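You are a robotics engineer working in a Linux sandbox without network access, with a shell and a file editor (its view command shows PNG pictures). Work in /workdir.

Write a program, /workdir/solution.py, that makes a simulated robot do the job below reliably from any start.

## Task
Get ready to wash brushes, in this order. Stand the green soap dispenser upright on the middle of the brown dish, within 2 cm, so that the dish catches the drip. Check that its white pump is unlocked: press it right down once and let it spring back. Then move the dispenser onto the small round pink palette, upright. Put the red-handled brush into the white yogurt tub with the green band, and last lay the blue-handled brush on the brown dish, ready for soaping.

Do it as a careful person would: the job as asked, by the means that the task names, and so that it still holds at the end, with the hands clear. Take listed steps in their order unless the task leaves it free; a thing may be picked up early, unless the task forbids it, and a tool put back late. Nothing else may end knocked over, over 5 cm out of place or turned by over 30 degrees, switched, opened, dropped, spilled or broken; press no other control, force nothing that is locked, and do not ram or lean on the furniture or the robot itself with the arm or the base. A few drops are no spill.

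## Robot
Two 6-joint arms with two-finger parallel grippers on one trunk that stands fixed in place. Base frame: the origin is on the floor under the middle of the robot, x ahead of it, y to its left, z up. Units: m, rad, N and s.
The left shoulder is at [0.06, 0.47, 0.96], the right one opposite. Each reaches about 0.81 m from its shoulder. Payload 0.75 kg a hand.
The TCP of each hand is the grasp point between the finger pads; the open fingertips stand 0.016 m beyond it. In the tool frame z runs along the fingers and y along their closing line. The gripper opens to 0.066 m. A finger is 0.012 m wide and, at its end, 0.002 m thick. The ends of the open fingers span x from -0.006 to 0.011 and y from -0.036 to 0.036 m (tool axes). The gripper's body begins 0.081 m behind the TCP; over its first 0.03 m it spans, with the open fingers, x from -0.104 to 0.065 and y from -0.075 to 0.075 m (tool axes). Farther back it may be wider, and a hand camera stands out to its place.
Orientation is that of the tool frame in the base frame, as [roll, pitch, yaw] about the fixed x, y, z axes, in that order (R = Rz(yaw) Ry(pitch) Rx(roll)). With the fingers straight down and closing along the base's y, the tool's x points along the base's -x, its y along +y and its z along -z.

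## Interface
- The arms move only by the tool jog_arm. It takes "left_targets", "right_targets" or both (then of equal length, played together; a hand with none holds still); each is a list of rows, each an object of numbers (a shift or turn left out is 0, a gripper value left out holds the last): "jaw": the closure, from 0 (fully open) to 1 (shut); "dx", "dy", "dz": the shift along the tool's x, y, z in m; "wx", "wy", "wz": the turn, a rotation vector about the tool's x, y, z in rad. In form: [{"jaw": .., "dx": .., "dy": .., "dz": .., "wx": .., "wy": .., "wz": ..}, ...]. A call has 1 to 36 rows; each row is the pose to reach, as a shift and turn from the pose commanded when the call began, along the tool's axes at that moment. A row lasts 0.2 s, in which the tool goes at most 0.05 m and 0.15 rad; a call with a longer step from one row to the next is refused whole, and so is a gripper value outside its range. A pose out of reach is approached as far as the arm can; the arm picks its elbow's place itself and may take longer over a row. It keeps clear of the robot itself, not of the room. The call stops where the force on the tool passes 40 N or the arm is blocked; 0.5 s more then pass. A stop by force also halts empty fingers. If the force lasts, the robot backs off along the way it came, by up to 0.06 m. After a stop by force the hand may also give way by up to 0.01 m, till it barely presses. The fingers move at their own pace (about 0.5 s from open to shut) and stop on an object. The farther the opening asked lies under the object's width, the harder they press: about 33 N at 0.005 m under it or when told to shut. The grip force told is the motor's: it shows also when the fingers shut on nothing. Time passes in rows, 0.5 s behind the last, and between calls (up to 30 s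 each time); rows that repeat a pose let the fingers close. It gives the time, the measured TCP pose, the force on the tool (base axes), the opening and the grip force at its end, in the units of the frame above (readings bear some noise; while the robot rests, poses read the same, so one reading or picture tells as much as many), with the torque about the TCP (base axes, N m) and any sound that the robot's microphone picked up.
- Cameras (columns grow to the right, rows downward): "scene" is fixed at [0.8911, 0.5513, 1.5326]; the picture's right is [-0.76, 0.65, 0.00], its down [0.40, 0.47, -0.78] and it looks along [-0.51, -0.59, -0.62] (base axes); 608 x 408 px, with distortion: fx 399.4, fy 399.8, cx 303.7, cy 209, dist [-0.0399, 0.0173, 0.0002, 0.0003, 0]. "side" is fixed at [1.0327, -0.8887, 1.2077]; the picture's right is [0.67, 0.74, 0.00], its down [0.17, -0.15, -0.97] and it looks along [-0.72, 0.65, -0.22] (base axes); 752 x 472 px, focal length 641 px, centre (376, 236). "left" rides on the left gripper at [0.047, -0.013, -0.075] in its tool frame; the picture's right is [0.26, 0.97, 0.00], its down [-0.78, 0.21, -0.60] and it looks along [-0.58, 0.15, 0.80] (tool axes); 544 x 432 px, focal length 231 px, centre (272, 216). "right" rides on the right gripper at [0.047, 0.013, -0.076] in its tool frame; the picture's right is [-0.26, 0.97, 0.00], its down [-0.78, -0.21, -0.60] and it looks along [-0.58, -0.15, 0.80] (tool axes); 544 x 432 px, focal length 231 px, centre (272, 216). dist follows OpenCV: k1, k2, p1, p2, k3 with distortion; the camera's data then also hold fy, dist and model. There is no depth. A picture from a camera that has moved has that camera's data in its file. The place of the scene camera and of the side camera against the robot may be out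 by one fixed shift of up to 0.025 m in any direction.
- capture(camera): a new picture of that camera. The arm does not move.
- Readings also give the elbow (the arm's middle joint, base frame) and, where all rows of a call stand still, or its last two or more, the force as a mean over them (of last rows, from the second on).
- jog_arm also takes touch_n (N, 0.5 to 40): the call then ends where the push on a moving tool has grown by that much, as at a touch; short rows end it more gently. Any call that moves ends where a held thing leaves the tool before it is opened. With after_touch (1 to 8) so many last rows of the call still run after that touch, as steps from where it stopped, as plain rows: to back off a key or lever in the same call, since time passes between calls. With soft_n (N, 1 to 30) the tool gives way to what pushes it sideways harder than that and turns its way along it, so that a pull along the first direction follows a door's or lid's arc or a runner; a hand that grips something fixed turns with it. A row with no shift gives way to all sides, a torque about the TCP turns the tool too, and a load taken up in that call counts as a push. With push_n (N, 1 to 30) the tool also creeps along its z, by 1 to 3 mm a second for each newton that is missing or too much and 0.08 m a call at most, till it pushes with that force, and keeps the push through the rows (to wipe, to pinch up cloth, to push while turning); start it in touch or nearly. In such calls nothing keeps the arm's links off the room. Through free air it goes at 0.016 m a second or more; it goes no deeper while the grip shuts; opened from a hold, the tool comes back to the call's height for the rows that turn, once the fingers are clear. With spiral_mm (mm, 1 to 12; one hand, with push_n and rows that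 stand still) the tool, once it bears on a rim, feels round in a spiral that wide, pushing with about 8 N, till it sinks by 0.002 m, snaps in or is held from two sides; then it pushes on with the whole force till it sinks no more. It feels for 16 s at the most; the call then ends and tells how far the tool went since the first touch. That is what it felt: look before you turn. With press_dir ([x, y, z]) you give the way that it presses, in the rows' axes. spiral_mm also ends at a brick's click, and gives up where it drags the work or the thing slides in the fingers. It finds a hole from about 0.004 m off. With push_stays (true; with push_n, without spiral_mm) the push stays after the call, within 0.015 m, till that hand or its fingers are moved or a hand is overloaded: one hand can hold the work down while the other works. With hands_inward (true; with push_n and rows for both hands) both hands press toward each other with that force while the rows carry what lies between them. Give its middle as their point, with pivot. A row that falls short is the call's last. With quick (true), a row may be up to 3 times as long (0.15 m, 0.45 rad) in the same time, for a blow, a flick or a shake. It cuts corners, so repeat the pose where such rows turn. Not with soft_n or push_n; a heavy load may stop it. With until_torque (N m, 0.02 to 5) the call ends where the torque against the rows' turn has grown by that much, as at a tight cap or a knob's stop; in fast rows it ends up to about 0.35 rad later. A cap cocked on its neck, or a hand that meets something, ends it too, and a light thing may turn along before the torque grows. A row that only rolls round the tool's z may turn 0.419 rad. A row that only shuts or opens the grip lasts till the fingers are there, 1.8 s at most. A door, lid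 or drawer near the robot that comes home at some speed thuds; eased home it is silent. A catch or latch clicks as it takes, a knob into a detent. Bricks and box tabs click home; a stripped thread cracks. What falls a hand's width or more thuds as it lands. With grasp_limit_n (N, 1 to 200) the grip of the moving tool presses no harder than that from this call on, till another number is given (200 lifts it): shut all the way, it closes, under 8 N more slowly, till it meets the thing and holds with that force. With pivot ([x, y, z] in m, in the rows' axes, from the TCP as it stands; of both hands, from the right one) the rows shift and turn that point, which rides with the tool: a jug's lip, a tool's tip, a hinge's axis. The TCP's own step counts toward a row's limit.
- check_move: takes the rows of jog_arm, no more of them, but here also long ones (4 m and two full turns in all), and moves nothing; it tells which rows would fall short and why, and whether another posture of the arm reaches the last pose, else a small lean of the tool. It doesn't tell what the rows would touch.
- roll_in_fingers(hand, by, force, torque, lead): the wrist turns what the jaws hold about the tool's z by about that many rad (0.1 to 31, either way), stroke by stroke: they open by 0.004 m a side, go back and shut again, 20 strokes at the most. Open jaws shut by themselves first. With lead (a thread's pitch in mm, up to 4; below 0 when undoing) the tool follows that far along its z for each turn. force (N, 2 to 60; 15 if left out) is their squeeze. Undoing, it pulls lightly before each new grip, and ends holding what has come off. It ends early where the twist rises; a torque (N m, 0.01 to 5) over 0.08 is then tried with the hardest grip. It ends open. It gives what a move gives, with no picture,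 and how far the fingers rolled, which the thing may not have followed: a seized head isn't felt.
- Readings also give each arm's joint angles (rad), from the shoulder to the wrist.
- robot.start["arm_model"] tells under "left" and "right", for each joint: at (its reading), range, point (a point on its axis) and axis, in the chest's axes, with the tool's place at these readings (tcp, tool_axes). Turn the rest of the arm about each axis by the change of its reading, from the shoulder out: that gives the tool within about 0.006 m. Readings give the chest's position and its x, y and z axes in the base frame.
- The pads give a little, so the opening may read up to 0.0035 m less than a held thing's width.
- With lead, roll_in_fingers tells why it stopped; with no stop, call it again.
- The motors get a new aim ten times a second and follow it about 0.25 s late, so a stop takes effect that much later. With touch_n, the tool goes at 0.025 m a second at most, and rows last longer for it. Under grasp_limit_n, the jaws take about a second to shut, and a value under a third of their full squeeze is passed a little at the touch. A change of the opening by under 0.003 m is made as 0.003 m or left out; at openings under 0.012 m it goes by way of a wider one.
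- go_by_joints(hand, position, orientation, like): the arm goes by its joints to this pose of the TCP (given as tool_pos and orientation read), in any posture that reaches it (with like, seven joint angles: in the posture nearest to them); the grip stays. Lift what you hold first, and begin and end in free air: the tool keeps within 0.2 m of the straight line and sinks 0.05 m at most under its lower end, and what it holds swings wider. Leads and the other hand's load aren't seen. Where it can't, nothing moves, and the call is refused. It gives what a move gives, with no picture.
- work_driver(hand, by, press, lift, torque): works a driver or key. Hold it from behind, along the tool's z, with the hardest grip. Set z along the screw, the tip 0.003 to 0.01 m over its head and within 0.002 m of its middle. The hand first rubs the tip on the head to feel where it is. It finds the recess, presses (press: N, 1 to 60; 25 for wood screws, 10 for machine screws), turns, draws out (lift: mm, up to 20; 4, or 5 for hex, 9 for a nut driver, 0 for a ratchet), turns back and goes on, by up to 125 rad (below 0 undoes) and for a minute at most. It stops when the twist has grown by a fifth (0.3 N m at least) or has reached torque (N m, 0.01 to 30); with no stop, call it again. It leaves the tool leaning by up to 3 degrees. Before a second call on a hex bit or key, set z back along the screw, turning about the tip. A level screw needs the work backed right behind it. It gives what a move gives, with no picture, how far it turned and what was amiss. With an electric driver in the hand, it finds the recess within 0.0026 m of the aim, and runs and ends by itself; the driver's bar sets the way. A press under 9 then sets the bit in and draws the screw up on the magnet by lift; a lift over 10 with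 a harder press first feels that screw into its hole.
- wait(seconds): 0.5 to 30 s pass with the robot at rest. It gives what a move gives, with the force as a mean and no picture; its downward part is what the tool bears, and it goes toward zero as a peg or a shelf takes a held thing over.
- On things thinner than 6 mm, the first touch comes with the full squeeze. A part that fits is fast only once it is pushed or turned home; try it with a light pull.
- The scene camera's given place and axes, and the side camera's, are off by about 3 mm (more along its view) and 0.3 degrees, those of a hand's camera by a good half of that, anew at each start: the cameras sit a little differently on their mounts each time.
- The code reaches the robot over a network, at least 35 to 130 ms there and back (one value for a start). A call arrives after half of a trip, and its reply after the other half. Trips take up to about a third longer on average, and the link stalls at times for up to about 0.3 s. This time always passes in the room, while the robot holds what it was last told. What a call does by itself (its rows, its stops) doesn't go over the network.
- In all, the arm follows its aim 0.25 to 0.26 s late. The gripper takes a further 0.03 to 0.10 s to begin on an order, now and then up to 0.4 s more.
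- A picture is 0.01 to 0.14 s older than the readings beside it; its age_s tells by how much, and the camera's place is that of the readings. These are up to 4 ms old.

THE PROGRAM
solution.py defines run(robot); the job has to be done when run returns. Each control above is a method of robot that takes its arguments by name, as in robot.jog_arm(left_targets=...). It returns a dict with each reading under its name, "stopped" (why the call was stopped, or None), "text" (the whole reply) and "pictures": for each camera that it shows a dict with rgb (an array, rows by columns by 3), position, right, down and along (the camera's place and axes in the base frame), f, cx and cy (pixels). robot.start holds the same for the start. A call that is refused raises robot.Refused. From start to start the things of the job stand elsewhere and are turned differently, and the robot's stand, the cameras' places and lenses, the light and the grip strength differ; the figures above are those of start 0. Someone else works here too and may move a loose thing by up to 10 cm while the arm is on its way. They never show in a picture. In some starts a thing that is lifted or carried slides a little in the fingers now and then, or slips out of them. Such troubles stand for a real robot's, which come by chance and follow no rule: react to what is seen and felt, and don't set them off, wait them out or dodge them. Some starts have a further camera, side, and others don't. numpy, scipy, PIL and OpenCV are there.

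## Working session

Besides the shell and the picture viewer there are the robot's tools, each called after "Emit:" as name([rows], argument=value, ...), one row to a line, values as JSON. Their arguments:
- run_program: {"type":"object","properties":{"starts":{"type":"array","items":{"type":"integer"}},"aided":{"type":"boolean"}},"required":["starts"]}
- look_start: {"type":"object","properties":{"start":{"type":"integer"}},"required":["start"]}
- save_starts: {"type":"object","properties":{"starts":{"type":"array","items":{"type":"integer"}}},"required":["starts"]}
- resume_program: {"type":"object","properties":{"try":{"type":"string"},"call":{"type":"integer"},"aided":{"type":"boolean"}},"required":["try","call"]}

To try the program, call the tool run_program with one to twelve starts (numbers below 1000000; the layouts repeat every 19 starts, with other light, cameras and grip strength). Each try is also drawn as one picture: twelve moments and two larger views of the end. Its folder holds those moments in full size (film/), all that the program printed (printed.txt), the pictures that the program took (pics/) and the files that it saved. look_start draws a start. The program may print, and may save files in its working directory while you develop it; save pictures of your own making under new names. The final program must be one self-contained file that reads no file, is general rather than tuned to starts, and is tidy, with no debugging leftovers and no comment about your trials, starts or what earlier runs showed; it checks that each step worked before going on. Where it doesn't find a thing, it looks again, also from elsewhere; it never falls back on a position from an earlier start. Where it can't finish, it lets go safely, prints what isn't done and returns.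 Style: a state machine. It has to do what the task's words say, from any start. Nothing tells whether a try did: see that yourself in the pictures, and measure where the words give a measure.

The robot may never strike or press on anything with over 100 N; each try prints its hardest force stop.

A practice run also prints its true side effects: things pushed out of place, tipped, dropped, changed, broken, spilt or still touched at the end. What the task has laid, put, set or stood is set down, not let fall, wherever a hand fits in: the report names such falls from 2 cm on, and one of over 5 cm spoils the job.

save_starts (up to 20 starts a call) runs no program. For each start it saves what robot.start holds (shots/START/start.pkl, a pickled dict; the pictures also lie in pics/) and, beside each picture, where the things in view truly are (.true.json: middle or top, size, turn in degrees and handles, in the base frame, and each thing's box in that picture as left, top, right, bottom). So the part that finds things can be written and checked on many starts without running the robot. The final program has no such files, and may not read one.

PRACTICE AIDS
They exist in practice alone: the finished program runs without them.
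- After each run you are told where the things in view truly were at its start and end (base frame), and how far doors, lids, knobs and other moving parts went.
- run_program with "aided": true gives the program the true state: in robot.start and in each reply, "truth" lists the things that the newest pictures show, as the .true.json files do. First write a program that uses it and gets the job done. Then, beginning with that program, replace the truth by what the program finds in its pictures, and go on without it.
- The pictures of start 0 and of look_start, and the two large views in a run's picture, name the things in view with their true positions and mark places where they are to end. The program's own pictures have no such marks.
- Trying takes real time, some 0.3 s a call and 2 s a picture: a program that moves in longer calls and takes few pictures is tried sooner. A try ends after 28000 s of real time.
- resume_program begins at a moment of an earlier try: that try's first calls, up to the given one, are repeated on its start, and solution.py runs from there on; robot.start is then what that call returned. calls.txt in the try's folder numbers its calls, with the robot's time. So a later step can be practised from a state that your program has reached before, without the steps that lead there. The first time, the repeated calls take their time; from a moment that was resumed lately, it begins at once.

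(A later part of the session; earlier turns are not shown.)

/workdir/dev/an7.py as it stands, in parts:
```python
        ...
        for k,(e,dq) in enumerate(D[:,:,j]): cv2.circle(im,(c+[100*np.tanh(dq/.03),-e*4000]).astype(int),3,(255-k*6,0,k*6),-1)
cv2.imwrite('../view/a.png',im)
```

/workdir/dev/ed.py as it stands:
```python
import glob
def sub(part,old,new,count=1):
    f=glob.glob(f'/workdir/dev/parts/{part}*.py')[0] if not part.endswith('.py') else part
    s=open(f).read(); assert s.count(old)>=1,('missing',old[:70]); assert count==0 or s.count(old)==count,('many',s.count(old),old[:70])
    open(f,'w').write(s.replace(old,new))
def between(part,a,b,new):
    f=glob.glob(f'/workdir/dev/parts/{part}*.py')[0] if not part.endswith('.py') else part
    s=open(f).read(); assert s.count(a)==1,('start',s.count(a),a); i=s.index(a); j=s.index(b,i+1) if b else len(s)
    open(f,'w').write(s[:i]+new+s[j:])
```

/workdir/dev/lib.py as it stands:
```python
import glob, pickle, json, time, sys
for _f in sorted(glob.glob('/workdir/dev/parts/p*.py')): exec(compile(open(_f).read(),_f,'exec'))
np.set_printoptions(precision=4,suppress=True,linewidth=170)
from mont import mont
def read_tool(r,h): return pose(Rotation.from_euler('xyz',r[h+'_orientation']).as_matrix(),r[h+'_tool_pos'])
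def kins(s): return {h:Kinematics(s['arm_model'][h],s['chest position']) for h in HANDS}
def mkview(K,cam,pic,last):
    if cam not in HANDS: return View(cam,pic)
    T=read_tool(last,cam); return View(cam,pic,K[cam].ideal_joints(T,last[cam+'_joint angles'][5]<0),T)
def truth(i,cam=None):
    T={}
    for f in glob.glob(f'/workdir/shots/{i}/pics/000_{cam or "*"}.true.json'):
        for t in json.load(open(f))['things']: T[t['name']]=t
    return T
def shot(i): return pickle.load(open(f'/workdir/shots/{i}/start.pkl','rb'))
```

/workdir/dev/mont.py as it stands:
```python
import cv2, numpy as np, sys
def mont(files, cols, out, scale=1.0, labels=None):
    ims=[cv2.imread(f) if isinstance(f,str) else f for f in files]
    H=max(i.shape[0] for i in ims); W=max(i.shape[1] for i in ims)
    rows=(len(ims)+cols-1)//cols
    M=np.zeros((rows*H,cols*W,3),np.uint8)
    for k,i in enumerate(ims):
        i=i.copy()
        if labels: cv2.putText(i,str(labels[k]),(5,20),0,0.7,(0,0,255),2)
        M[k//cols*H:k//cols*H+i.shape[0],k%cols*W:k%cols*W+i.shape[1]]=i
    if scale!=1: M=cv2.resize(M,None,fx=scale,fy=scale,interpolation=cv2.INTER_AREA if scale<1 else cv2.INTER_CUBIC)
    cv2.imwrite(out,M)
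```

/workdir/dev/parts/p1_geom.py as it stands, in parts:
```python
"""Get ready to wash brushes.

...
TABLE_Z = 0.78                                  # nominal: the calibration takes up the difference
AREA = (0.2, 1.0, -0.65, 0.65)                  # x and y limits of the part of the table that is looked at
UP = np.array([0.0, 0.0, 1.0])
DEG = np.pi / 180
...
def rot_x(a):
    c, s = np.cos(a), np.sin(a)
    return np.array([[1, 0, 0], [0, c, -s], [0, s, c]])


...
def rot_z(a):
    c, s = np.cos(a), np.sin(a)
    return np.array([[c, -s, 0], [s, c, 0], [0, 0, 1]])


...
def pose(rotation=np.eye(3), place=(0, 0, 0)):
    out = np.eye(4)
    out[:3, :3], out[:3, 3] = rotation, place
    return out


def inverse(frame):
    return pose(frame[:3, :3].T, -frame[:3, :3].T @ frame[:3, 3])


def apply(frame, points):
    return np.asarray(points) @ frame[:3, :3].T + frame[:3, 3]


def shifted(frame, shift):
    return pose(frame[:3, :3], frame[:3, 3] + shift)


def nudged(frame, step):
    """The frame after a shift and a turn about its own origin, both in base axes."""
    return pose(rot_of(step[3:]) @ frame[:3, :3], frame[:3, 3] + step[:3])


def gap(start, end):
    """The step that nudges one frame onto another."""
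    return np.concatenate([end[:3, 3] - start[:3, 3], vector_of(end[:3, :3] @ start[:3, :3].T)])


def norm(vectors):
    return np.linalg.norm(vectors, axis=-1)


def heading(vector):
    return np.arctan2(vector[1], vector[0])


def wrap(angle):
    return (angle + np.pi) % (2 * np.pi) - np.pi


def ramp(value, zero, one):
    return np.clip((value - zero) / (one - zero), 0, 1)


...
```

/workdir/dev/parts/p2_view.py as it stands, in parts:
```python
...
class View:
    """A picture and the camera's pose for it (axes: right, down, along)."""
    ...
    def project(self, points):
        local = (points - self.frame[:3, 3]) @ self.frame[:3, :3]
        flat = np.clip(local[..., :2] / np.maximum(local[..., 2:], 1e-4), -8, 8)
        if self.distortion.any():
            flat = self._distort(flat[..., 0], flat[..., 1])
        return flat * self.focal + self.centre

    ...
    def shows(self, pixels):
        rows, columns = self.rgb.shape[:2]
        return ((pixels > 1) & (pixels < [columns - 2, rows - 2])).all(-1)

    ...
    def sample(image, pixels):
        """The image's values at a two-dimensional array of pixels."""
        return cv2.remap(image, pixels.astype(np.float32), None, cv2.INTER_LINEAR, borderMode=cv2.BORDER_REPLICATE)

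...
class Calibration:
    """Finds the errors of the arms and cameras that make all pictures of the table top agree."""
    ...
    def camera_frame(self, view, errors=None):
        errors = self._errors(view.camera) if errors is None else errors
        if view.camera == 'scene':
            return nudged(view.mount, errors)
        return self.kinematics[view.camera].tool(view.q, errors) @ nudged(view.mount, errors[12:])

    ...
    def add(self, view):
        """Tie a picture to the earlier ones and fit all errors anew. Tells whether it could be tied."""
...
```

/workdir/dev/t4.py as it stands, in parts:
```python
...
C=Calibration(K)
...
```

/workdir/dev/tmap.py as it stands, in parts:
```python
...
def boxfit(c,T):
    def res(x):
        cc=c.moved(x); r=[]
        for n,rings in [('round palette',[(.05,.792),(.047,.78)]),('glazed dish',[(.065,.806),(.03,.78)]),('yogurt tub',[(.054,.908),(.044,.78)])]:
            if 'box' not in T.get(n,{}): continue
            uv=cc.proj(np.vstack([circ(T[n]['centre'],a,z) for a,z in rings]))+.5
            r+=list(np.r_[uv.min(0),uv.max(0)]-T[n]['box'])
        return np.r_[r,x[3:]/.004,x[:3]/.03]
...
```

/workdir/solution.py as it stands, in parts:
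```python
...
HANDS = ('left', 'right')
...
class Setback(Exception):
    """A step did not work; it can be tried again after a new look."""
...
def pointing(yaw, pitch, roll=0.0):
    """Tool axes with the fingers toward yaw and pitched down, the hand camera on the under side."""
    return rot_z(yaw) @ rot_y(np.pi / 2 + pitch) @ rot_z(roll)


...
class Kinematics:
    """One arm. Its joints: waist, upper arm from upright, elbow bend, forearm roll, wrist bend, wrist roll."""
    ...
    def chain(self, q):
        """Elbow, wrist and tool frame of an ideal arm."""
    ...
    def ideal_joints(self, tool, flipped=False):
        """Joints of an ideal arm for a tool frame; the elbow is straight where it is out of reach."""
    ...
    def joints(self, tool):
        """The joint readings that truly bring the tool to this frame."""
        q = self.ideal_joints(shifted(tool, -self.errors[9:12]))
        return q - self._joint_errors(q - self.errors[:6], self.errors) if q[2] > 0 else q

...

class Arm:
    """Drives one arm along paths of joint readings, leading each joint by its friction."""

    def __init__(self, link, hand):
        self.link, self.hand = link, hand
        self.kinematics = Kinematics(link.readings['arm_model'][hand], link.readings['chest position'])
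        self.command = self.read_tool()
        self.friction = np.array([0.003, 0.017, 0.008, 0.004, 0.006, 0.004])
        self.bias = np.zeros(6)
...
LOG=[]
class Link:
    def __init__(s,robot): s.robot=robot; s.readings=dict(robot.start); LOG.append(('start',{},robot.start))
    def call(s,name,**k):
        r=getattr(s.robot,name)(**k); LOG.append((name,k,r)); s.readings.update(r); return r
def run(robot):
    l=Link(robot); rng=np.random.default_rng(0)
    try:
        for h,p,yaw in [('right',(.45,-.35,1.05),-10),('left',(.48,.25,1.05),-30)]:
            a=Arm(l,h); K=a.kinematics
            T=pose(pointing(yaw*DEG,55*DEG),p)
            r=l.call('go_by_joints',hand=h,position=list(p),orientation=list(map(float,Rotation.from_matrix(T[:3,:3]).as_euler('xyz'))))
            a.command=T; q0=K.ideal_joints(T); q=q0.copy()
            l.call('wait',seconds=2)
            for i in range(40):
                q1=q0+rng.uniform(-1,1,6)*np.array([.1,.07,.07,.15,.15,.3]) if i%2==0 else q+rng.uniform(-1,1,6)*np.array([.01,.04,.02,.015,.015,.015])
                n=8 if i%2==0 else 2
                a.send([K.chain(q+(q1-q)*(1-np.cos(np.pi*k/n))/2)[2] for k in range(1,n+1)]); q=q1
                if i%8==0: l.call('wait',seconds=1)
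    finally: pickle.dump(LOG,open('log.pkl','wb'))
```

View /workdir/view/a.png

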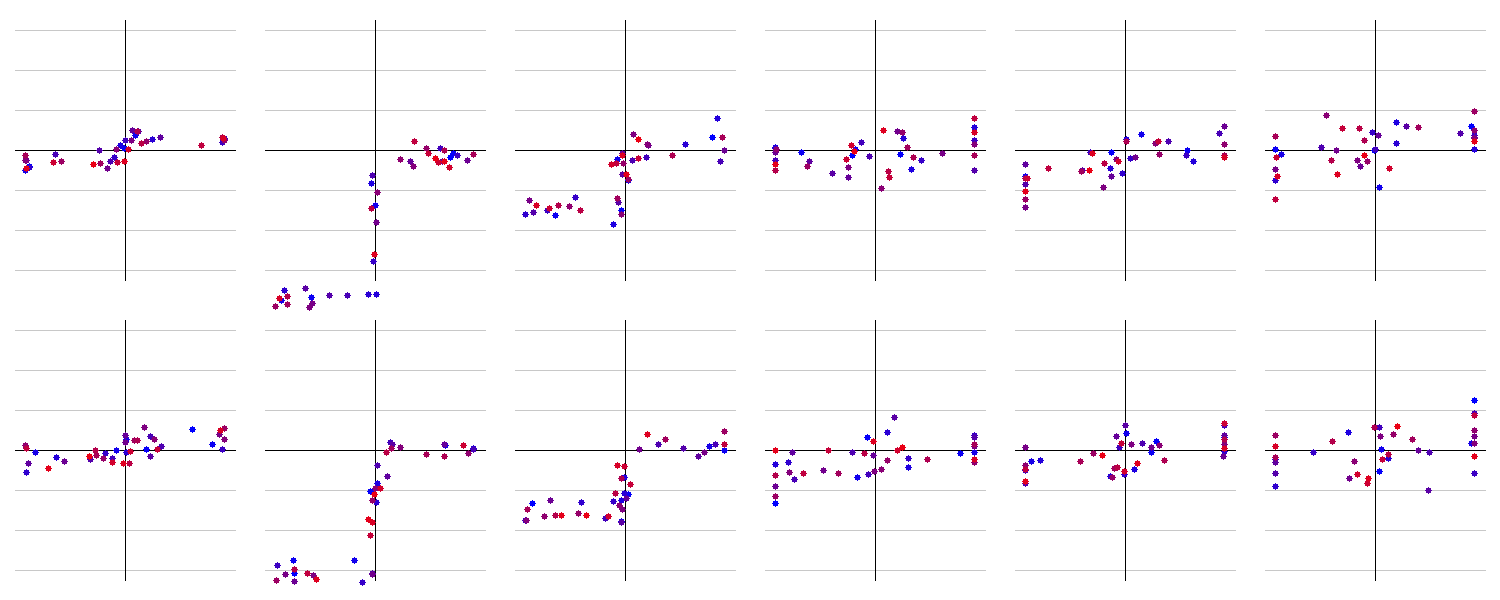

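```bash
cd /workdir/dev; cat > parts/p4_things.py <<'E'
# ---------------------------------------------------------------- models of the things

def rings(*levels, count=40, power=2.0):
    """Points on level rings, each given as (height, radius) or (height, radius in x, radius in y)."""
    angles = np.linspace(0, 2 * np.pi, count, endpoint=False)
    x, y = (np.sign(t) * np.abs(t) ** (2 / power) for t in (np.cos(angles), np.sin(angles)))
    return np.vstack([np.c_[level[1] * x, level[-1] * y, np.full(count, level[0])] for level in levels])


def rod(*sections, power=2.0):
    """Points on cross-sections along x, each given as (x, half width, half height)."""
    return rings(*sections, count=16, power=power)[:, [2, 0, 1]]


def outline(parts, frame, view):
    """Points along the visible edges of convex parts: places, pixels, outward normals and the part of each."""
    hulls, found = [], []
    for points, _ in parts:
        points = apply(frame, points)
        points = points[(points - view.frame[:3, 3]) @ view.frame[:3, 2] > 0.015]
        if len(points) < 8:
            return None
        pixels = view.project(points)
        corners = cv2.convexHull(pixels.astype(np.float32), returnPoints=False).ravel()
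        corners = np.r_[corners, corners[0]]
        sides = np.diff(pixels[corners], axis=0)
        normals = sides[:, ::-1] * [1, -1] / (norm(sides)[:, None] + 1e-9)
        hulls.append((pixels[corners[:-1]], normals, norm(points.mean(0) - view.frame[:3, 3])))
        lengths = np.r_[0, np.cumsum(norm(sides))]
        count = int(np.clip(lengths[-1] / 2.5, 8, 110))
        at = np.interp((np.arange(count) + 0.5) / count * lengths[-1], lengths, np.arange(len(lengths)))
        side = np.minimum(at.astype(int), len(sides) - 1)
        share = (at - side)[:, None]
        found.append((points[corners[side]] * (1 - share) + points[corners[side + 1]] * share, normals[side]))
    places, normals = (np.vstack(column) for column in zip(*found))
    owner = np.repeat(np.arange(len(parts)), [len(f[0]) for f in found])
    pixels = view.project(places)
    keep = view.shows(pixels + 3 * normals) & view.shows(pixels - 3 * normals)
    for k, (corners, sides, distance) in enumerate(hulls):
        inside = (((pixels + normals)[:, None] - corners) * sides).sum(-1).max(1) < 0
        hides = np.array([j != k and (distance < hulls[j][2] or parts[j][1][0] == parts[k][1][0])
                          for j in range(len(parts))])
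        keep &= ~(inside & hides[owner])
    return (places[keep], pixels[keep], normals[keep], owner[keep]) if keep.sum() > 5 else None


def find_edges(parts, view, pixels, normals, owner, reach):
    """For each outline point: how far out the picture's edge lies, how sure that is, and if the robot hides it."""
    steps = np.arange(-np.ceil(reach) - 3, np.ceil(reach) + 3.1, 0.5)
    line = pixels[:, None] + steps[:, None] * normals[:, None]
    profile = view.sample(view.rgb, line)
    slope = norm(profile[:, 7:-5] - profile[:, 5:-7])
    match = np.zeros_like(slope)
    for k in np.unique(owner):
        mine = [view.sample(view.colours[colour], line[owner == k]) for colour in parts[k][1]]
        inner = np.array([np.maximum(m[:, 2:-10], m[:, 4:-8]) for m in mine])
        outer = np.array([(m[:, 10:-2] + m[:, 12:]) / 2 for m in mine])
        match[owner == k] = (inner * (1 - outer)).max(0) * (1 - 0.6 * outer.max(0))
    match *= ramp(slope, 4, 12)
    merit = match * slope * np.exp(-0.7 * (steps[6:-6] / reach) ** 2)
    merit[:, 1:-1] *= (slope[:, 1:-1] >= slope[:, :-2]) & (slope[:, 1:-1] >= slope[:, 2:])
    best, rows = merit[:, 1:-1].argmax(1) + 1, np.arange(len(merit))
    before, peak, after = (slope[rows, best + k] for k in (-1, 0, 1))
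    offsets = steps[6:-6][best] + 0.25 * np.clip((before - after) / (before + after - 2 * peak - 1e-6), -1, 1)
    black = view.sample(view.colours['black'], line)
    sure = match[rows, best] * (merit[rows, best] > 0) * (1 - 0.7 * black[rows, best + 11])
    return offsets, sure, black[:, len(steps) // 2 - 3] > 0.5


def fit_outline(parts, guess, views, slack, reaches=(0.014, 0.008, 0.004, 0.002, 0.002)):
    """The pose near a guess that best explains the edges, the share of the outline found, and the pose's spread."""
    frame, prior = guess, np.diag(np.asarray(slack, float) ** -2)
    for reach in reaches:
        normal, pull, found, looked = prior.copy(), prior @ gap(frame, guess), 0.0, 8.0
        for view in views:
            edge = outline(parts, frame, view)
            if edge is None:
                continue
            places, pixels, normals, owner = edge
            scale = view.focal[0] / np.median((places - view.frame[:3, 3]) @ view.frame[:3, 2])
            span = np.clip(reach * scale, 2.5, 45)
            offsets, sure, hidden = find_edges(parts, view, pixels, normals, owner, span)
            by_shift = ((view.project(places + np.eye(3)[:, None] * 1e-4) - pixels) * normals).sum(-1).T / 1e-4
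            rows = np.hstack([by_shift, np.cross(places - frame[:3, 3], by_shift)])
            noise = np.hypot(0.5, 0.0005 * scale)
            weight = sure / (1 + (offsets / max(span / 3, noise)) ** 2) / noise ** 2
            weight *= min(0.5, 15 / (sure.sum() + 1))
            normal += rows.T @ (rows * weight[:, None])
            pull += rows.T @ (offsets * weight)
            found += ((sure > 0.15) & (np.abs(offsets) < 2.5 * noise) & ~hidden).sum()
            looked += (~hidden).sum()
        frame = nudged(frame, np.linalg.solve(normal, pull))
    return frame, found / looked, np.sqrt(np.diag(np.linalg.inv(normal)))


E
cat >> lib.py <<'E'
def replay(path,maxadd=99):
    L=pickle.load(open(path,'rb')); s=L[0][2]; K=kins(s); C=Calibration(K)
    V=[mkview(K,c,s['pictures'][c],s) for c in ['scene','left','right']]
    for n,k,r in L:
        if 't' in r: last=r
        if n=='capture': V.append(mkview(K,k['camera'],r['pictures'][k['camera']],last))
    for i,v in enumerate(V):
        if (i==0 or v.camera!='scene') and i<maxadd: C.add(v)
    for v in V:
        if v not in C.views: v.frame=C.views[0].frame if v.camera=='scene' else C.camera_frame(v)
    return V,K,C
def overlay(parts,T,v,size=380,edges=True):
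    e=outline(parts,T,v)
    if e is None: return None
    px=e[1]; c=(px.min(0)+px.max(0))/2; r=(px.max(0)-px.min(0)).max()/2+8; k=size/(2*r)
    A=np.array([[k,0,size/2-k*c[0]],[0,k,size/2-k*c[1]]])
    im=cv2.warpAffine(v.rgb[...,::-1].clip(0,255).astype(np.uint8),A,(size,size),flags=cv2.INTER_CUBIC)
    o,s,h=find_edges(parts,v,*e[1:],3)
    for p,n,oo,ss in zip(px,e[2],o,s):
        cv2.circle(im,(A@np.r_[p,1]).round().astype(int),1,(255,255,0) if ss>.15 else (0,0,255),-1)
    return im
E
cat > shape.py <<'E'
from lib import *
import os
from scipy.optimize import least_squares
if not os.path.exists('V4.pkl'): pickle.dump([replay(f'../runs/004_start{r}/log.pkl')[0] for r in (0,19,38)],open('V4.pkl','wb'))
VS=pickle.load(open('V4.pkl','rb')); TT=truth(0)
def bottle(p):
    return [(rings((0,p[0]-.005,p[1]-.005),(.002,p[0]-.002,p[1]-.002),(.007,p[0],p[1]),(.04,p[0],p[1]),(.072,p[2],p[3]),(.082,p[4],p[5]),power=p[6]*100,count=40).tolist()+rings((.092,p[7],p[8]),power=(p[6]*100+2)/2).tolist()+rings((.102,p[9],p[10]),(.111,p[11],p[11])).tolist(),('green','white')),
      (rings((p[12],p[14]),(p[13],p[14])),('white',)),
      (np.vstack([np.c_[np.array([[p[15],p[17]*.6],[p[15]+.004,p[17]],[p[21],p[17]],[p[16],p[18]]])*[1,s],np.full(4,z)] for s in (1,-1) for z in (p[19],p[20])]),('white',))]
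def brush(c):
    return lambda p:[(rod((-.1,p[0],p[1]),(p[2],p[3],p[1]),power=p[7]*100),(c,)),(rod((p[2],p[4],p[8]),(p[5],p[6],p[8]),power=8),('white',))]
M={'soap dispenser':(bottle,[.039,.025,.039,.025,.037,.024,.026,.031,.021,.022,.017,.0135,.119,.134,.016,-.012,.033,.01,.005,.155,.165,.008],0,180),
   'glazed dish':(lambda p:[(rings((p[0],p[1])),('brown',))],[.025,.065],0,0),
   'round palette':(lambda p:[(rings((0,p[0]),(p[1],p[2])),('pink',))],[.047,.012,.05],0,0),
   'yogurt tub':(lambda p:[(rings((0,p[0]),(.12,p[1])),('white','green')),(rings((p[2],p[4]),(p[3],p[4])),('white',))],[.044,.051,.122,.128,.054],0,0),
   'wash brush':(brush('red'),[.006,.006,.045,.007,.011,.07,.013,.03,.005],.006,0),
   'glaze brush':(brush('blue'),[.006,.006,.045,.007,.011,.07,.013,.03,.005],.006,0)}
ims=[]
for name,(mk0,p0,z,yaw) in M.items():
  mk=lambda p:[(np.array(a),b) for a,b in mk0(p)]
  p0=np.array(p0); p=p0.copy(); t=TT[name]
  T=[pose(rot_z((t['yaw']+yaw)*DEG),[*t['centre'][:2],.78+z])]*3
  for it in range(5):
    rows=[];rhs=[]
    for i,V in enumerate(VS):
        T[i],qual,sd=fit_outline(mk(p),T[i],V,[.02,.02,.0005,1e-3,1e-3,.3],reaches=(.006,.003) if it==0 else (.002,))
        for v in V:
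            e=outline(mk(p),T[i],v)
            if e is None: continue
            sc=v.focal[0]/np.median((e[0]-v.frame[:3,3])@v.frame[:3,2])
            o,s,h=find_edges(mk(p),v,*e[1:],np.clip((.005 if it<2 else .002)*sc,2.5,30))
            def sup(p,Tt):
                out=np.zeros(len(o))
                for k,(pts,_) in enumerate(mk(p)):
                    m=e[3]==k; out[m]=(v.project(apply(Tt,pts))@e[2][m].T).max(0)
                return out
            s0=sup(p,T[i]); J=np.zeros((len(o),len(p)+9))
            J[:,:len(p)]=np.array([(sup(p+d,T[i])-s0)/2e-4 for d in np.eye(len(p))*2e-4]).T
            J[:,len(p)+3*i:len(p)+3*i+3]=np.array([(sup(p,nudged(T[i],d))-s0)/2e-4 for d in np.eye(6)[[0,1,5]]*2e-4]).T
            w=np.sqrt(s/(1+(o/(2 if it<2 else .7))**2))/np.hypot(.5,.0005*sc)/3
            rows.append(J*w[:,None]); rhs.append(o*w)
    A=np.vstack(rows+[np.eye(len(p)+9)/.003]); b=np.concatenate(rhs+[(p0-p)/.003,np.zeros(9)])
    p+=np.linalg.lstsq(A,b,rcond=None)[0][:len(p)]
  print(name,np.round(p*1e3,1),round(qual,2),[np.round((Tt[:2,3]-t['centre'][:2])*1e3,1) for Tt in T])
  o=[(np.prod(np.ptp(outline(mk(p),T[1],v)[1],axis=0)),j) for j,v in enumerate(VS[1]) if outline(mk(p),T[1],v) is not None]
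  o=sorted(o)[::-1]
  ims+=[overlay(mk(p),T[1],VS[1][j]) for _,j in (o[:5] if 'soap' in name else o[:4:2])]
mont(ims,5,'../view/a.png')
E
time python3 shape.py
```

```text
soap dispenser [ 36.1  22.8  38.3  26.7  36.2  22.5  27.8  29.7  19.2  19.9  15.7  11.2 119.3 133.5  15.4 -10.8  37.8  10.9   4.5 156.9 165.7   7.4] 0.76 [array([-1.3, -2.4]), array([ 0.3, -1.3]), array([-2.2, -1.1])]
glazed dish [24.7 64.6] 0.89 [array([-0.1, -2.9]), array([ 1.4, -1.4]), array([-1. , -1.7])]
round palette [41.1 11.4 50.1] 0.94 [array([-0.4, -1.7]), array([ 1.1, -0.8]), array([-1.4, -0.6])]
yogurt tub [ 44.4  52.7 120.6 127.1  56.2] 0.5 [array([ 0.6, -3.2]), array([ 1.3, -1.8]), array([-0.1, -1.8])]
wash brush [ 6.   4.5 50.7  7.5 11.5 72.1 11.  29.4  3.6] 0.94 [array([ 1.8, -2.3]), array([ 2.5, -0.5]), array([ 0.7, -1.3])]
glaze brush [ 5.6  5.2 50.1  7.2 10.6 70.4 12.1 29.7  3.8] 0.81 [array([ 1.1, -1.7]), array([ 1.9, -0.6]), array([-0.1, -0.4])]
real	1m10.212s
user	1m23.281s
sys	0m3.366s
```

View /workdir/view/a.png

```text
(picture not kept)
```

```bash
cd /workdir/dev; cat >> parts/p4_things.py <<'E'
class Thing:
    """A thing of the job: its shape for seeing and for keeping clear, and where it was last seen.

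    parts: convex point sets with their colours. probes: (points, colours, weight) for the coarse search.
    solids: upright prisms with round ends, as (middle x, half length, radius, bottom, top).
    rests: the ways it may rest, as poses over the first probe's middle. turns: how many headings to try.
    """

    def __init__(self, name, parts, probes, solids, rests=(np.eye(4),), turns=1):
        self.name, self.parts, self.probes, self.solids = name, parts, probes, solids
        self.rests, self.turns = rests, turns
        self.frame = None
        self.slack = (0.02, 0.02, 0.0015, 0.003, 0.003, 0.001) if turns == 1 else (0.02, 0.02, 0.006, 0.06, 0.06, 0.3)

    def distance(self, points):
        """From each point to the thing's surface."""
        x, y, z = apply(inverse(self.frame), points).T
        gaps = np.array([(np.hypot(np.maximum(np.abs(x - middle) - half, 0), y) - radius,
                          np.maximum(bottom - z, z - top)) for middle, half, radius, bottom, top in self.solids])
        return (np.linalg.norm(np.maximum(gaps, 0), axis=1) + np.minimum(gaps.max(1), 0)).min(0)

    def likeness(self, frames, views, probes=None):
        """For each of many poses, how well the colours in the pictures fit the thing."""
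        total = np.zeros(len(frames))
        for points, colours, weight in probes or self.probes:
            places = points @ frames[:, :3, :3].transpose(0, 2, 1) + frames[:, None, :3, 3]
            matched, seen = 0.0, 0.0
            for view in views:
                pixels = view.project(places)
                match = np.max([view.sample(view.colours[colour], pixels) for colour in colours], axis=0)
                visible = view.shows(pixels) * (1 - view.sample(view.colours['black'], pixels))
                matched, seen = matched + (match * visible).mean(1), seen + visible.mean(1)
            total += weight * matched / np.maximum(seen, 0.7)
        return total

    def candidates(self, views):
        """The few poses on the table that look most like the thing."""
        spots = np.mgrid[AREA[0] + 0.05:AREA[1] - 0.1:0.008, AREA[2] + 0.05:AREA[3] - 0.05:0.008].reshape(2, -1).T
        middle, found = self.probes[0][0].mean(0), []
        for rest in self.rests:
            rest = shifted(rest, TABLE_Z * UP - apply(rest, middle) * [1, 1, 0])
            frames = np.tile(rest, (len(spots), 1, 1))
            frames[:, :2, 3] += spots
            key = [(middle[None], self.probes[0][1], 1)] if self.turns > 1 else self.probes[:1]
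            likely = spots[self.likeness(frames, views, key) > 0.3]
            for yaw in np.linspace(0, 2 * np.pi, self.turns, endpoint=False)[:len(likely) and self.turns]:
                frames = np.tile(pose(rot_z(yaw)) @ rest, (len(likely), 1, 1))
                frames[:, :2, 3] += likely
                scores = self.likeness(frames, views)
                found += [(scores[k], frames[k]) for k in np.argsort(-scores)[:300 // self.turns + 3]]
        best = []
        for score, frame in sorted(found, key=lambda f: -f[0]):
            if len(best) < 5 and score > 0.3 and all(norm(gap(frame, b) * [1, 1, 1, .05, .05, .05]) > 0.03 for b in best):
                best.append(frame)
        return best

    def fit(self, guess, views, slack=None):
        """The pose near a guess, a grade for how well it fits (about 1 when well), and its spread."""
        frame, share, spread = fit_outline(self.parts, guess, views, self.slack if slack is None else slack)
        return frame, share * 0.6 + self.likeness(frame[None], views)[0] * 0.6, spread

    def search(self, views):
        fits = [self.fit(frame, views) for frame in self.candidates(views)]
        return max(fits, key=lambda f: f[1], default=(None, 0, None))


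COLLAR_Z, COLLAR_WIDTH = 0.1265, 0.031
PUMP_TOP, PUMP_STROKE = 0.165, 0.013
DISH_RIM, TUB_RIM = 0.026, 0.128
BRUSH_HALF, HANDLE_RADIUS = 0.1, 0.006


def make_dispenser():
    body = np.vstack([rings((0, .0325, .0195), (.002, .0355, .0225), (.007, .0375, .0245), (.072, .0385, .0255),
                            (.082, .036, .0228), power=2.7),
                      rings((.092, .0297, .0192), power=2.35), rings((.102, .02, .0155), (.111, .0115))])
    collar = rings((.1193, COLLAR_WIDTH / 2), (.1335, COLLAR_WIDTH / 2), count=24)
    head = np.array([(x, side * y, z) for x, y in ((-.011, .0065), (-.007, .011), (.0075, .011), (.038, .0045))
                     for side in (1, -1) for z in (.157, PUMP_TOP)])
    return Thing(
        'soap dispenser', [(body, ('green', 'white')), (collar, ('white',)), (head, ('white',))],
        [(rings((.08, .028, .016), (.095, .014, .01), count=8), ('green',), 0.55),
         (rings((.015, .03, .017), (.045, .03, .017), count=8), ('green', 'white'), 0.25),
         (np.array([(0, 0, COLLAR_Z), (0, 0, .161), (.015, 0, .161), (.03, 0, .161)]), ('white',), 0.25),
         (rings((.07, .055, .043), count=12), ('green',), -0.15)],
        [(0, .014, .025, 0, .085), (0, .01, .019, .085, .1), (0, 0, .016, .1, .135), (.015, .015, .009, .153, PUMP_TOP)],
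        rests=[np.eye(4)] + [pose(rot_x(side * np.pi / 2), (0, 0, .025)) for side in (1, -1)], turns=24)


def make_dish():
    return Thing('brown dish', [(rings((.025, .0647)), ('brown',))],
                 [(rings((.024, .054), (.024, .035), count=14), ('brown',), 0.85),
                  (rings((.02, .085), count=16), ('brown',), -0.7), (rings((.02, .085), count=16), ('wood',), 0.25)],
                 [(0, 0, .065, 0, DISH_RIM)])


def make_palette():
    return Thing('pink palette', [(rings((0, .043), (.0115, .05)), ('pink',))],
                 [(rings((.01, .044), (.01, .03), count=12), ('pink',), 1), (rings((.01, .065), count=12), ('pink',), -1)],
                 [(0, 0, .05, 0, .012)])


def make_tub():
    return Thing('yogurt tub',
                 [(rings((.004, .0445), (.022, .0458)), ('green',)), (rings((.121, .056), (.127, .056)), ('white',))],
                 [(rings((TUB_RIM, .047), (TUB_RIM, .03), count=12), ('grey',), 0.7),
                  (rings((TUB_RIM, .072), count=16), ('grey',), -0.35), (rings((.013, .045), count=24), ('green',), 1.2)],
                 [(0, 0, .056, 0, TUB_RIM)])


def make_brush(colour):
    def line(start, end, count, y=0.0):
        return np.c_[np.linspace(start, end, count), np.full(count, y), np.zeros(count)]

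    return Thing(
        f'{colour} brush',
        [(rod((-BRUSH_HALF, .0057, .005), (.05, .0073, .0057), power=2.6), (colour,)),
         (rod((.05, .011, .004), (.071, .0118, .0038), power=8), ('white',))],
        [(line(-.092, .042, 12), (colour,), 0.8), (line(.057, .065, 2), ('white',), 0.25),
         (np.vstack([line(-.09, .04, 6, y) for y in (-.017, .017)]), (colour,), -0.4),
         (line(.06, .095, 4), (colour,), -0.5), (line(-.13, -.112, 2), (colour,), -0.15)],
        [(-.025, .069, .007, -HANDLE_RADIUS, HANDLE_RADIUS), (.075, .013, .013, -HANDLE_RADIUS, HANDLE_RADIUS)],
        rests=[pose(place=(0, 0, HANDLE_RADIUS + z)) for z in (0, DISH_RIM)], turns=72)


E
cat > t_det.py <<'E'
from lib import *
_,_,XS,_=pickle.load(open('map0.pkl','rb'))
TH={'soap dispenser':make_dispenser(),'glazed dish':make_dish(),'round palette':make_palette(),'yogurt tub':make_tub(),'wash brush':make_brush('red'),'glaze brush':make_brush('blue')}
S={n:[] for n in TH}
for i in range(39):
    s=shot(i); v=View('scene',s['pictures']['scene']); v.frame=nudged(v.frame,XS[i]); TT=truth(i)
    for n,th in TH.items():
        t=time.time(); fits=sorted([th.fit(f,[v]) for f in th.candidates([v])],key=lambda f:-f[1]); t=time.time()-t
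        if not fits: print(i,n,'none'); continue
        E=[norm(f[0][:2,3]-TT[n]['centre'][:2]) for f in fits]; f=fits[0]
        ye=wrap(heading(f[0][:3,0])-TT[n]['yaw']*DEG-(np.pi if 'soap' in n else 0))/DEG if th.turns>1 else 0
        if E[0]>.012 or abs(ye)>20: print(i,n,round(E[0],3),round(ye),round(f[1],2))
        S[n].append((f[1],max([g[1] for g,e in zip(fits,E) if e>.06],default=0),E[0],t))
for n,a in S.items():
    a=np.array(a); print(n,'grade low',np.round(np.sort(a[:,0])[:5],2),'med %.2f'%np.median(a[:,0]),'false',np.round(np.sort(a[:,1])[-3:],2),'err %.4f t %.1f'%(np.median(a[:,2]),a[:,3].mean()))
E
python3 t_det.py
```

```text
0 soap dispenser 0.002 171 0.97
0 yogurt tub 0.577 0 0.62
1 wash brush 0.029 0 1.09
2 soap dispenser 0.002 169 0.92
2 wash brush 0.012 0 1.15
4 wash brush 0.022 -1 1.11
5 wash brush 0.418 32 0.59
6 yogurt tub 0.464 0 0.67
10 wash brush 0.033 0 1.05
12 wash brush 0.032 1 1.08
15 glaze brush 0.018 -1 1.04
16 wash brush 0.032 2 1.07
18 wash brush 0.034 0 0.76
20 wash brush 0.023 1 1.11
21 glaze brush 0.029 -4 1.02
23 wash brush 0.328 103 0.66
26 wash brush 0.033 0 0.82
32 glaze brush 0.017 0 1.05
33 glaze brush 0.029 -1 1.07
34 glaze brush 0.013 -1 1.07
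soap dispenser grade low [0.76 0.79 0.84 0.86 0.88] med 0.97 false [0.  0.  0.6] err 0.0014 t 0.1
glazed dish grade low [0.96 0.99 1.03 1.03 1.04] med 1.11 false [0.52 0.52 0.64] err 0.0016 t 0.1
round palette grade low [0.55 0.83 0.9  0.91 0.92] med 1.02 false [0. 0. 0.] err 0.0012 t 0.0
yogurt tub grade low [0.5  0.52 0.52 0.55 0.6 ] med 0.78 false [0.62 0.65 0.67] err 0.0018 t 0.1
wash brush grade low [0.59 0.66 0.76 0.82 0.83] med 1.11 false [0.87 0.88 0.88] err 0.0016 t 0.1
glaze brush grade low [0.84 0.85 0.91 0.99 1.  ] med 1.06 false [1.01 1.02 1.08] err 0.0012 t 0.1
```

```bash
cd /workdir/dev; python3 - <<'E'
from ed import *
sub('p4',"            total += weight * matched / np.maximum(seen, 0.7)\n","            total += np.minimum(weight * matched / np.maximum(seen, 0.7), min(cap, default=1))\n")
sub('p4',"for points, colours, weight in probes or","for points, colours, weight, *cap in probes or")
sub('p4',"probes: (points, colours, weight) for the coarse search.","probes: (points, colours, weight[, cap]) for the search.")
sub('p4',"""(rings((TUB_RIM, .072), count=16), ('grey',), -0.35), (rings((.013, .045), count=24), ('green',), 1.2)],""",
"""(rings((TUB_RIM, .072), count=16), ('grey',), -0.3), (rings((.08, .02), count=6), ('green',), -0.7),
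                  (rings((.013, .045), count=24), ('green',), 1.4, 0.45)],""")
between('p3',"class Arm:",None,'''class Link:
    """The robot's controls and its latest readings."""

    def __init__(self, robot):
        self.robot, self.readings = robot, dict(robot.start)

    def call(self, control, **arguments):
        reply = getattr(self.robot, control)(**arguments)
        self.readings.update(reply)
        return reply


class Arm:
    """Drives one arm along paths of joint readings, leading each joint by what friction and sag take."""

    OPENING = 0.066
    MAX_ROWS = 36

    def __init__(self, link, hand):
        self.link, self.hand = link, hand
        self.kinematics = Kinematics(link.readings['arm_model'][hand], link.readings['chest position'])
        self.command, self.command_known = self.read_tool(), False
        # How far the command has to lead each joint when it moves down (first row) or up its range.
        self.leads = np.array([[-2.5, -32, -15, -2.5, -5, -3], [2.5, 0, 2, 2, 1.5, 3]]) / 1000
        self.rising = np.ones(6, int)

    def reading(self, name):
        return self.link.readings[f'{self.hand}_{name}']

    def read_tool(self):
        return pose(Rotation.from_euler('xyz', self.reading('orientation')).as_matrix(), self.reading('tool_pos'))

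    @property
    def q(self):
        return self.kinematics.ideal_joints(self.read_tool(), self.reading('joint angles')[5] < 0)

    @property
    def tool(self):
        return self.kinematics.tool(self.q)

    @property
    def width(self):
        return self.reading('grip_width')

    def send(self, commands, jaw=None, **options):
        """Jog through commanded tool frames, split into as many rows and calls as they need."""
        frames = [self.command]
        for command in commands:
            last = frames[-1]
            step = gap(last, command)
            count = int(max(norm(step[:3]) / 0.048, norm(step[3:]) / 0.135)) + 1
            frames += [nudged(last, step * k / count) for k in range(1, count)] + [command]
        del frames[0]
        while frames:
            steps = [gap(np.eye(4), inverse(self.command) @ frame) for frame in frames[:self.MAX_ROWS]]
            rows = [dict(zip(('dx', 'dy', 'dz', 'wx', 'wy', 'wz'), step.tolist()), **({} if jaw is None else {'jaw': jaw}))
                    for step in itertools.takewhile(lambda s: norm(s[3:]) < 1.5, steps)]
            reply = self.link.call('jog_arm', **{f'{self.hand}_targets': rows}, **options)
            self.command, frames = frames[len(rows) - 1], frames[len(rows):]
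            if reply['stopped'] or 'out of reach' in reply['text']:
                self.command, self.command_known = self.read_tool(), False
                raise Setback(f'the {self.hand} arm stopped: {reply["stopped"] or "out of reach"}')

    def synchronise(self):
        """In free air: give the arm an absolute command, so that later relative ones are exact."""
        command = self.kinematics.chain(self.q + self.leads.mean(0))[2]
        self.link.call('go_by_joints', hand=self.hand, position=command[:3, 3].tolist(),
                       orientation=Rotation.from_matrix(command[:3, :3]).as_euler('xyz').tolist(),
                       like=list(self.reading('joint angles')))
        self.command, self.command_known = command, True

    def follow(self, path, pace=0.03, learn=True, **options):
        """Move smoothly through joint readings, at most at pace (m a row)."""
        start = self.q
        path = np.vstack([start, path])
        frames = [self.kinematics.chain(q)[2] for q in path]
        steps = np.array([gap(a, b) for a, b in zip(frames, frames[1:])])
        lengths = np.max([norm(steps[:, :3]), 0.25 * norm(steps[:, 3:]), 0.15 * np.abs(np.diff(path, axis=0)).max(1)], 0)
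        covered = np.r_[0, np.cumsum(lengths + 1e-6)]
        for count in itertools.count(2):
            speeds = np.minimum(1, np.minimum(np.arange(count) + 0.7, np.arange(count)[::-1] + 0.4) / 3)
            if speeds.sum() * pace >= covered[-1]:
                break
        rows = np.transpose([np.interp(np.cumsum(speeds) / speeds.sum() * covered[-1], covered, q) for q in path.T])
        commands, turning_point = [], start
        for q in rows:
            self.rising = np.where(np.abs(q - turning_point) > 0.001, q > turning_point, self.rising)
            turning_point = np.where(self.rising, np.maximum(q, turning_point), np.minimum(q, turning_point))
            commands.append(self.kinematics.chain(q + self.leads[self.rising, range(6)])[2])
        self.send(commands, **options)
        if learn:
            lag = np.clip(path[-1] - self.q, -0.012, 0.012) * [0.2, 0.7, 0.5, 0.15, 0.3, 0.15]
            self.leads[self.rising, range(6)] += lag
            self.leads.sort(axis=0)

    def settle(self, tool, tolerance=0.0015):
        """Correct what is left between the tool and a frame close by."""
        for _ in range(3):
            miss = gap(self.tool, tool)
            if norm(miss[:3]) < tolerance and norm(miss[3:]) < 8 * tolerance:
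                return
            self.follow([self.kinematics.joints(tool)], 0.01)

    def grip(self, width, **options):
        """Set the opening; tells the opening reached."""
        self.send([self.command] * 4, jaw=1 - width / self.OPENING, **options)
        return self.width


''')
E
cat > dbg.py <<'E'
import pickle, time
LOG=[]
_call=Link.call
def _logged(self,control,**k):
    r=_call(self,control,**k); LOG.append((control,k,r)); return r
Link.call=_logged
NOTE=open('notes.txt','w')
np.set_printoptions(precision=4,suppress=True,linewidth=200)
def note(*a): print(len(LOG)-1,*a,file=NOTE,flush=True)
E
cat > e3.py <<'E'
def run(robot):
    LOG.append(('start',{},robot.start))
    try: main(robot)
    finally: pickle.dump(LOG,open('log.pkl','wb'))
def main(robot):
    l=Link(robot); A={h:Arm(l,h) for h in HANDS}; C=Calibration({h:A[h].kinematics for h in HANDS})
    def mk(c,p): return View(c,p) if c=='scene' else View(c,p,A[c].q,A[c].read_tool())
    def cap(c):
        v=mk(c,l.call('capture',camera=c)['pictures'][c])
        if c=='scene': v.frame=C.views[0].frame
        else: C.add(v)
        return v
    def line(a,T,pace=.02,settle=True,**k):
        S=a.tool; g=gap(S,T); a.follow([a.kinematics.joints(nudged(S,g*t)) for t in np.linspace(.1,1,10)],pace,**k); e=gap(T,a.tool)
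        if settle: a.settle(T)
        note(a.hand,'line',np.round(e*1e3,1),np.round(gap(T,a.tool)*1e3,1),a.reading('ft_force'),a.width)
    def joint(a,T): a.follow(np.linspace(a.q,a.kinematics.joints(T),12)[1:]); note(a.hand,'joint',np.round(gap(T,a.tool)*1e3,1),a.q)
    def tr():
        for t in l.readings['truth']:
            if 'soap' in t['name'] or 'dish' in t['name']: note('   T',t['name'],t['centre'],t.get('yaw'),t.get('tilt'),t.get('now'))
    P=lambda x,y,z,a,p,r=0: pose(pointing(a*DEG,p*DEG,r*DEG),(x,y,z))
    for c in ['scene','left','right']: C.add(mk(c,robot.start['pictures'][c]))
    R,L=A['right'],A['left']; V=[]
    for a in A.values(): a.synchronise()
    for T in [P(.45,.15,1.08,-40,85),P(.45,.3,1.05,-30,90,80),P(.38,.25,1.02,-55,60)]: joint(L,T); V.append(cap('left'))
    for T in [P(.45,-.3,1.08,30,90,-80),P(.45,-.15,1.08,40,85),P(.38,-.3,1.02,25,60)]: joint(R,T); V.append(cap('right'))
    V.append(cap('scene'))
    B,D,PA=make_dispenser(),make_dish(),make_palette()
    for t in (B,D,PA): t.frame,g,sd=t.search(V); note(t.name,t.frame[:3,3],g,sd)
    G=pose(pointing(0,25*DEG),B.frame[:3,3]+COLLAR_Z*UP)
    joint(R,G@pose(place=(0,0,-.08)))
    B.frame,g,sd=B.fit(B.frame,[cap('right'),cap('scene')]); note(B.frame[:3,3],g,sd)
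    G=pose(pointing(0,25*DEG),apply(B.frame,COLLAR_Z*UP)); line(R,G); cap('right'); tr()
    note('width',R.grip(0),R.reading('grasp_force')); cap('right'); tr()
    line(R,shifted(G,.04*UP)); H=inverse(G)@B.frame
    T=pose(pointing(15*DEG,25*DEG),D.frame[:3,3]+(COLLAR_Z+.04)*UP); line(R,T)
    joint(L,P(.42,.12,.98,-45,65))
    V=[cap('right'),cap('left'),cap('scene')]; tr()
    for vs in (V[:1],V[1:],V):
        F,g,sd=B.fit(R.tool@H,vs,(.01,.01,.01,.1,.1,.1)); note('held',np.round(gap(R.tool@H,F)*1e3,1),g,sd)
    H=inverse(R.tool)@F; D.frame=D.fit(D.frame,V)[0]
    for z in (.016,.012,.008,.004):
        line(R,pose(rot_z(heading(F[:3,0])),D.frame[:3,3]+z*UP)@inverse(H),.008,settle=z>.015,learn=z>.015); tr()
    R.grip(.066); tr(); line(R,R.tool@pose(place=(0,0,-.08)))
    V=[cap('right'),cap('left'),cap('scene')]; tr()
    B.frame,g,sd=B.fit(pose(F[:3,:3],D.frame[:3,3]+.008*UP),V); note('placed',B.frame[:3,3]-D.frame[:3,3],B.frame[:3,2],g,sd)
    R.grip(0); cap('right')
    T=pose(pointing(15*DEG,25*DEG),apply(B.frame,PUMP_TOP*UP))@pose(place=(-.006,0,-.015))
    line(R,shifted(T@pose(place=(0,0,-.06)),.015*UP)); line(R,shifted(T,.012*UP)); cap('left'); cap('right'); l.call('capture',camera='side')
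    for z in (.004,0,-.004,-.008,-.012,-.016,-.02,-.024,-.028):
        line(R,shifted(T,z*UP),.006,settle=False,learn=False); cap('right'); tr()
        if z in (0,-.016,-.028): cap('left'); l.call('capture',camera='side')
    line(R,shifted(T,.02*UP),.006,learn=False); tr()
E
cat parts/p*.py dbg.py e3.py > ../solution.py
```

```text
(no output)
```

Emit:
run_program(starts=[0], aided=true)

```text
start 0: the program ran to its end; ended at 117 s after 84 calls; force stops 0; side effects: none; picture: runs/006_start0/film.png
truly, at the start (base frame, m): soap dispenser middle [0.551, -0.283, 0.848], turned 90.0 degrees; glazed dish middle [0.603, -0.036, 0.793], turned -38.0 degrees; soap dispenser pump middle [0.551, -0.293, 0.938], slid to -0.0 (shut 0.0, open 0.013); round palette middle [0.396, -0.176, 0.786], turned -74.0 degrees; wash brush middle [0.462, 0.273, 0.786], turned 91.0 degrees; yogurt tub middle [0.569, 0.213, 0.844], turned 1.0 degrees; glaze brush middle [0.396, 0.159, 0.786], turned 105.0 degrees
truly, at the end (base frame, m): soap dispenser middle [0.604, -0.033, 0.855], turned 105.0 degrees; glazed dish middle [0.603, -0.036, 0.793], turned -38.0 degrees; soap dispenser pump middle [0.607, -0.043, 0.944], slid to -0.0 (shut 0.0, open 0.013); round palette middle [0.396, -0.176, 0.786], turned -74.0 degrees; wash brush middle [0.462, 0.273, 0.786], turned 91.0 degrees; yogurt tub middle [0.569, 0.213, 0.844], turned 1.0 degrees; glaze brush middle [0.396, 0.159, 0.786], turned 105.0 degrees; wicker basket middle [0.848, 0.046, 0.83], turned 90.0 degrees; string spool middle [0.36, 0.45, 0.818], turned 90.0 degrees; paperback book middle [0.643, 0.365, 0.797], turned 110.0 degrees; card set middle [0.64, 0.388, 0.819], turned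 108.0 degrees; card set middle [0.645, 0.386, 0.822], turned 120.0 degrees; card set middle [0.655, 0.383, 0.828], turned 117.0 degrees; card set middle [0.649, 0.387, 0.825], turned 112.0 degrees; card set middle [0.638, 0.393, 0.816], turned 116.0 degrees; twine offcut middle [0.46, 0.454, 0.782]
truly, parts that move: soap dispenser pump slides from 0 (shut) to 13 (open) mm: -0 at the start, -0 to 7.3 on the way, -0 at the end; stickered laptop lid turns from 0 (shut) to 135 (open) degrees: 107 at the start, 107 to 107 on the way, 107 at the end
```

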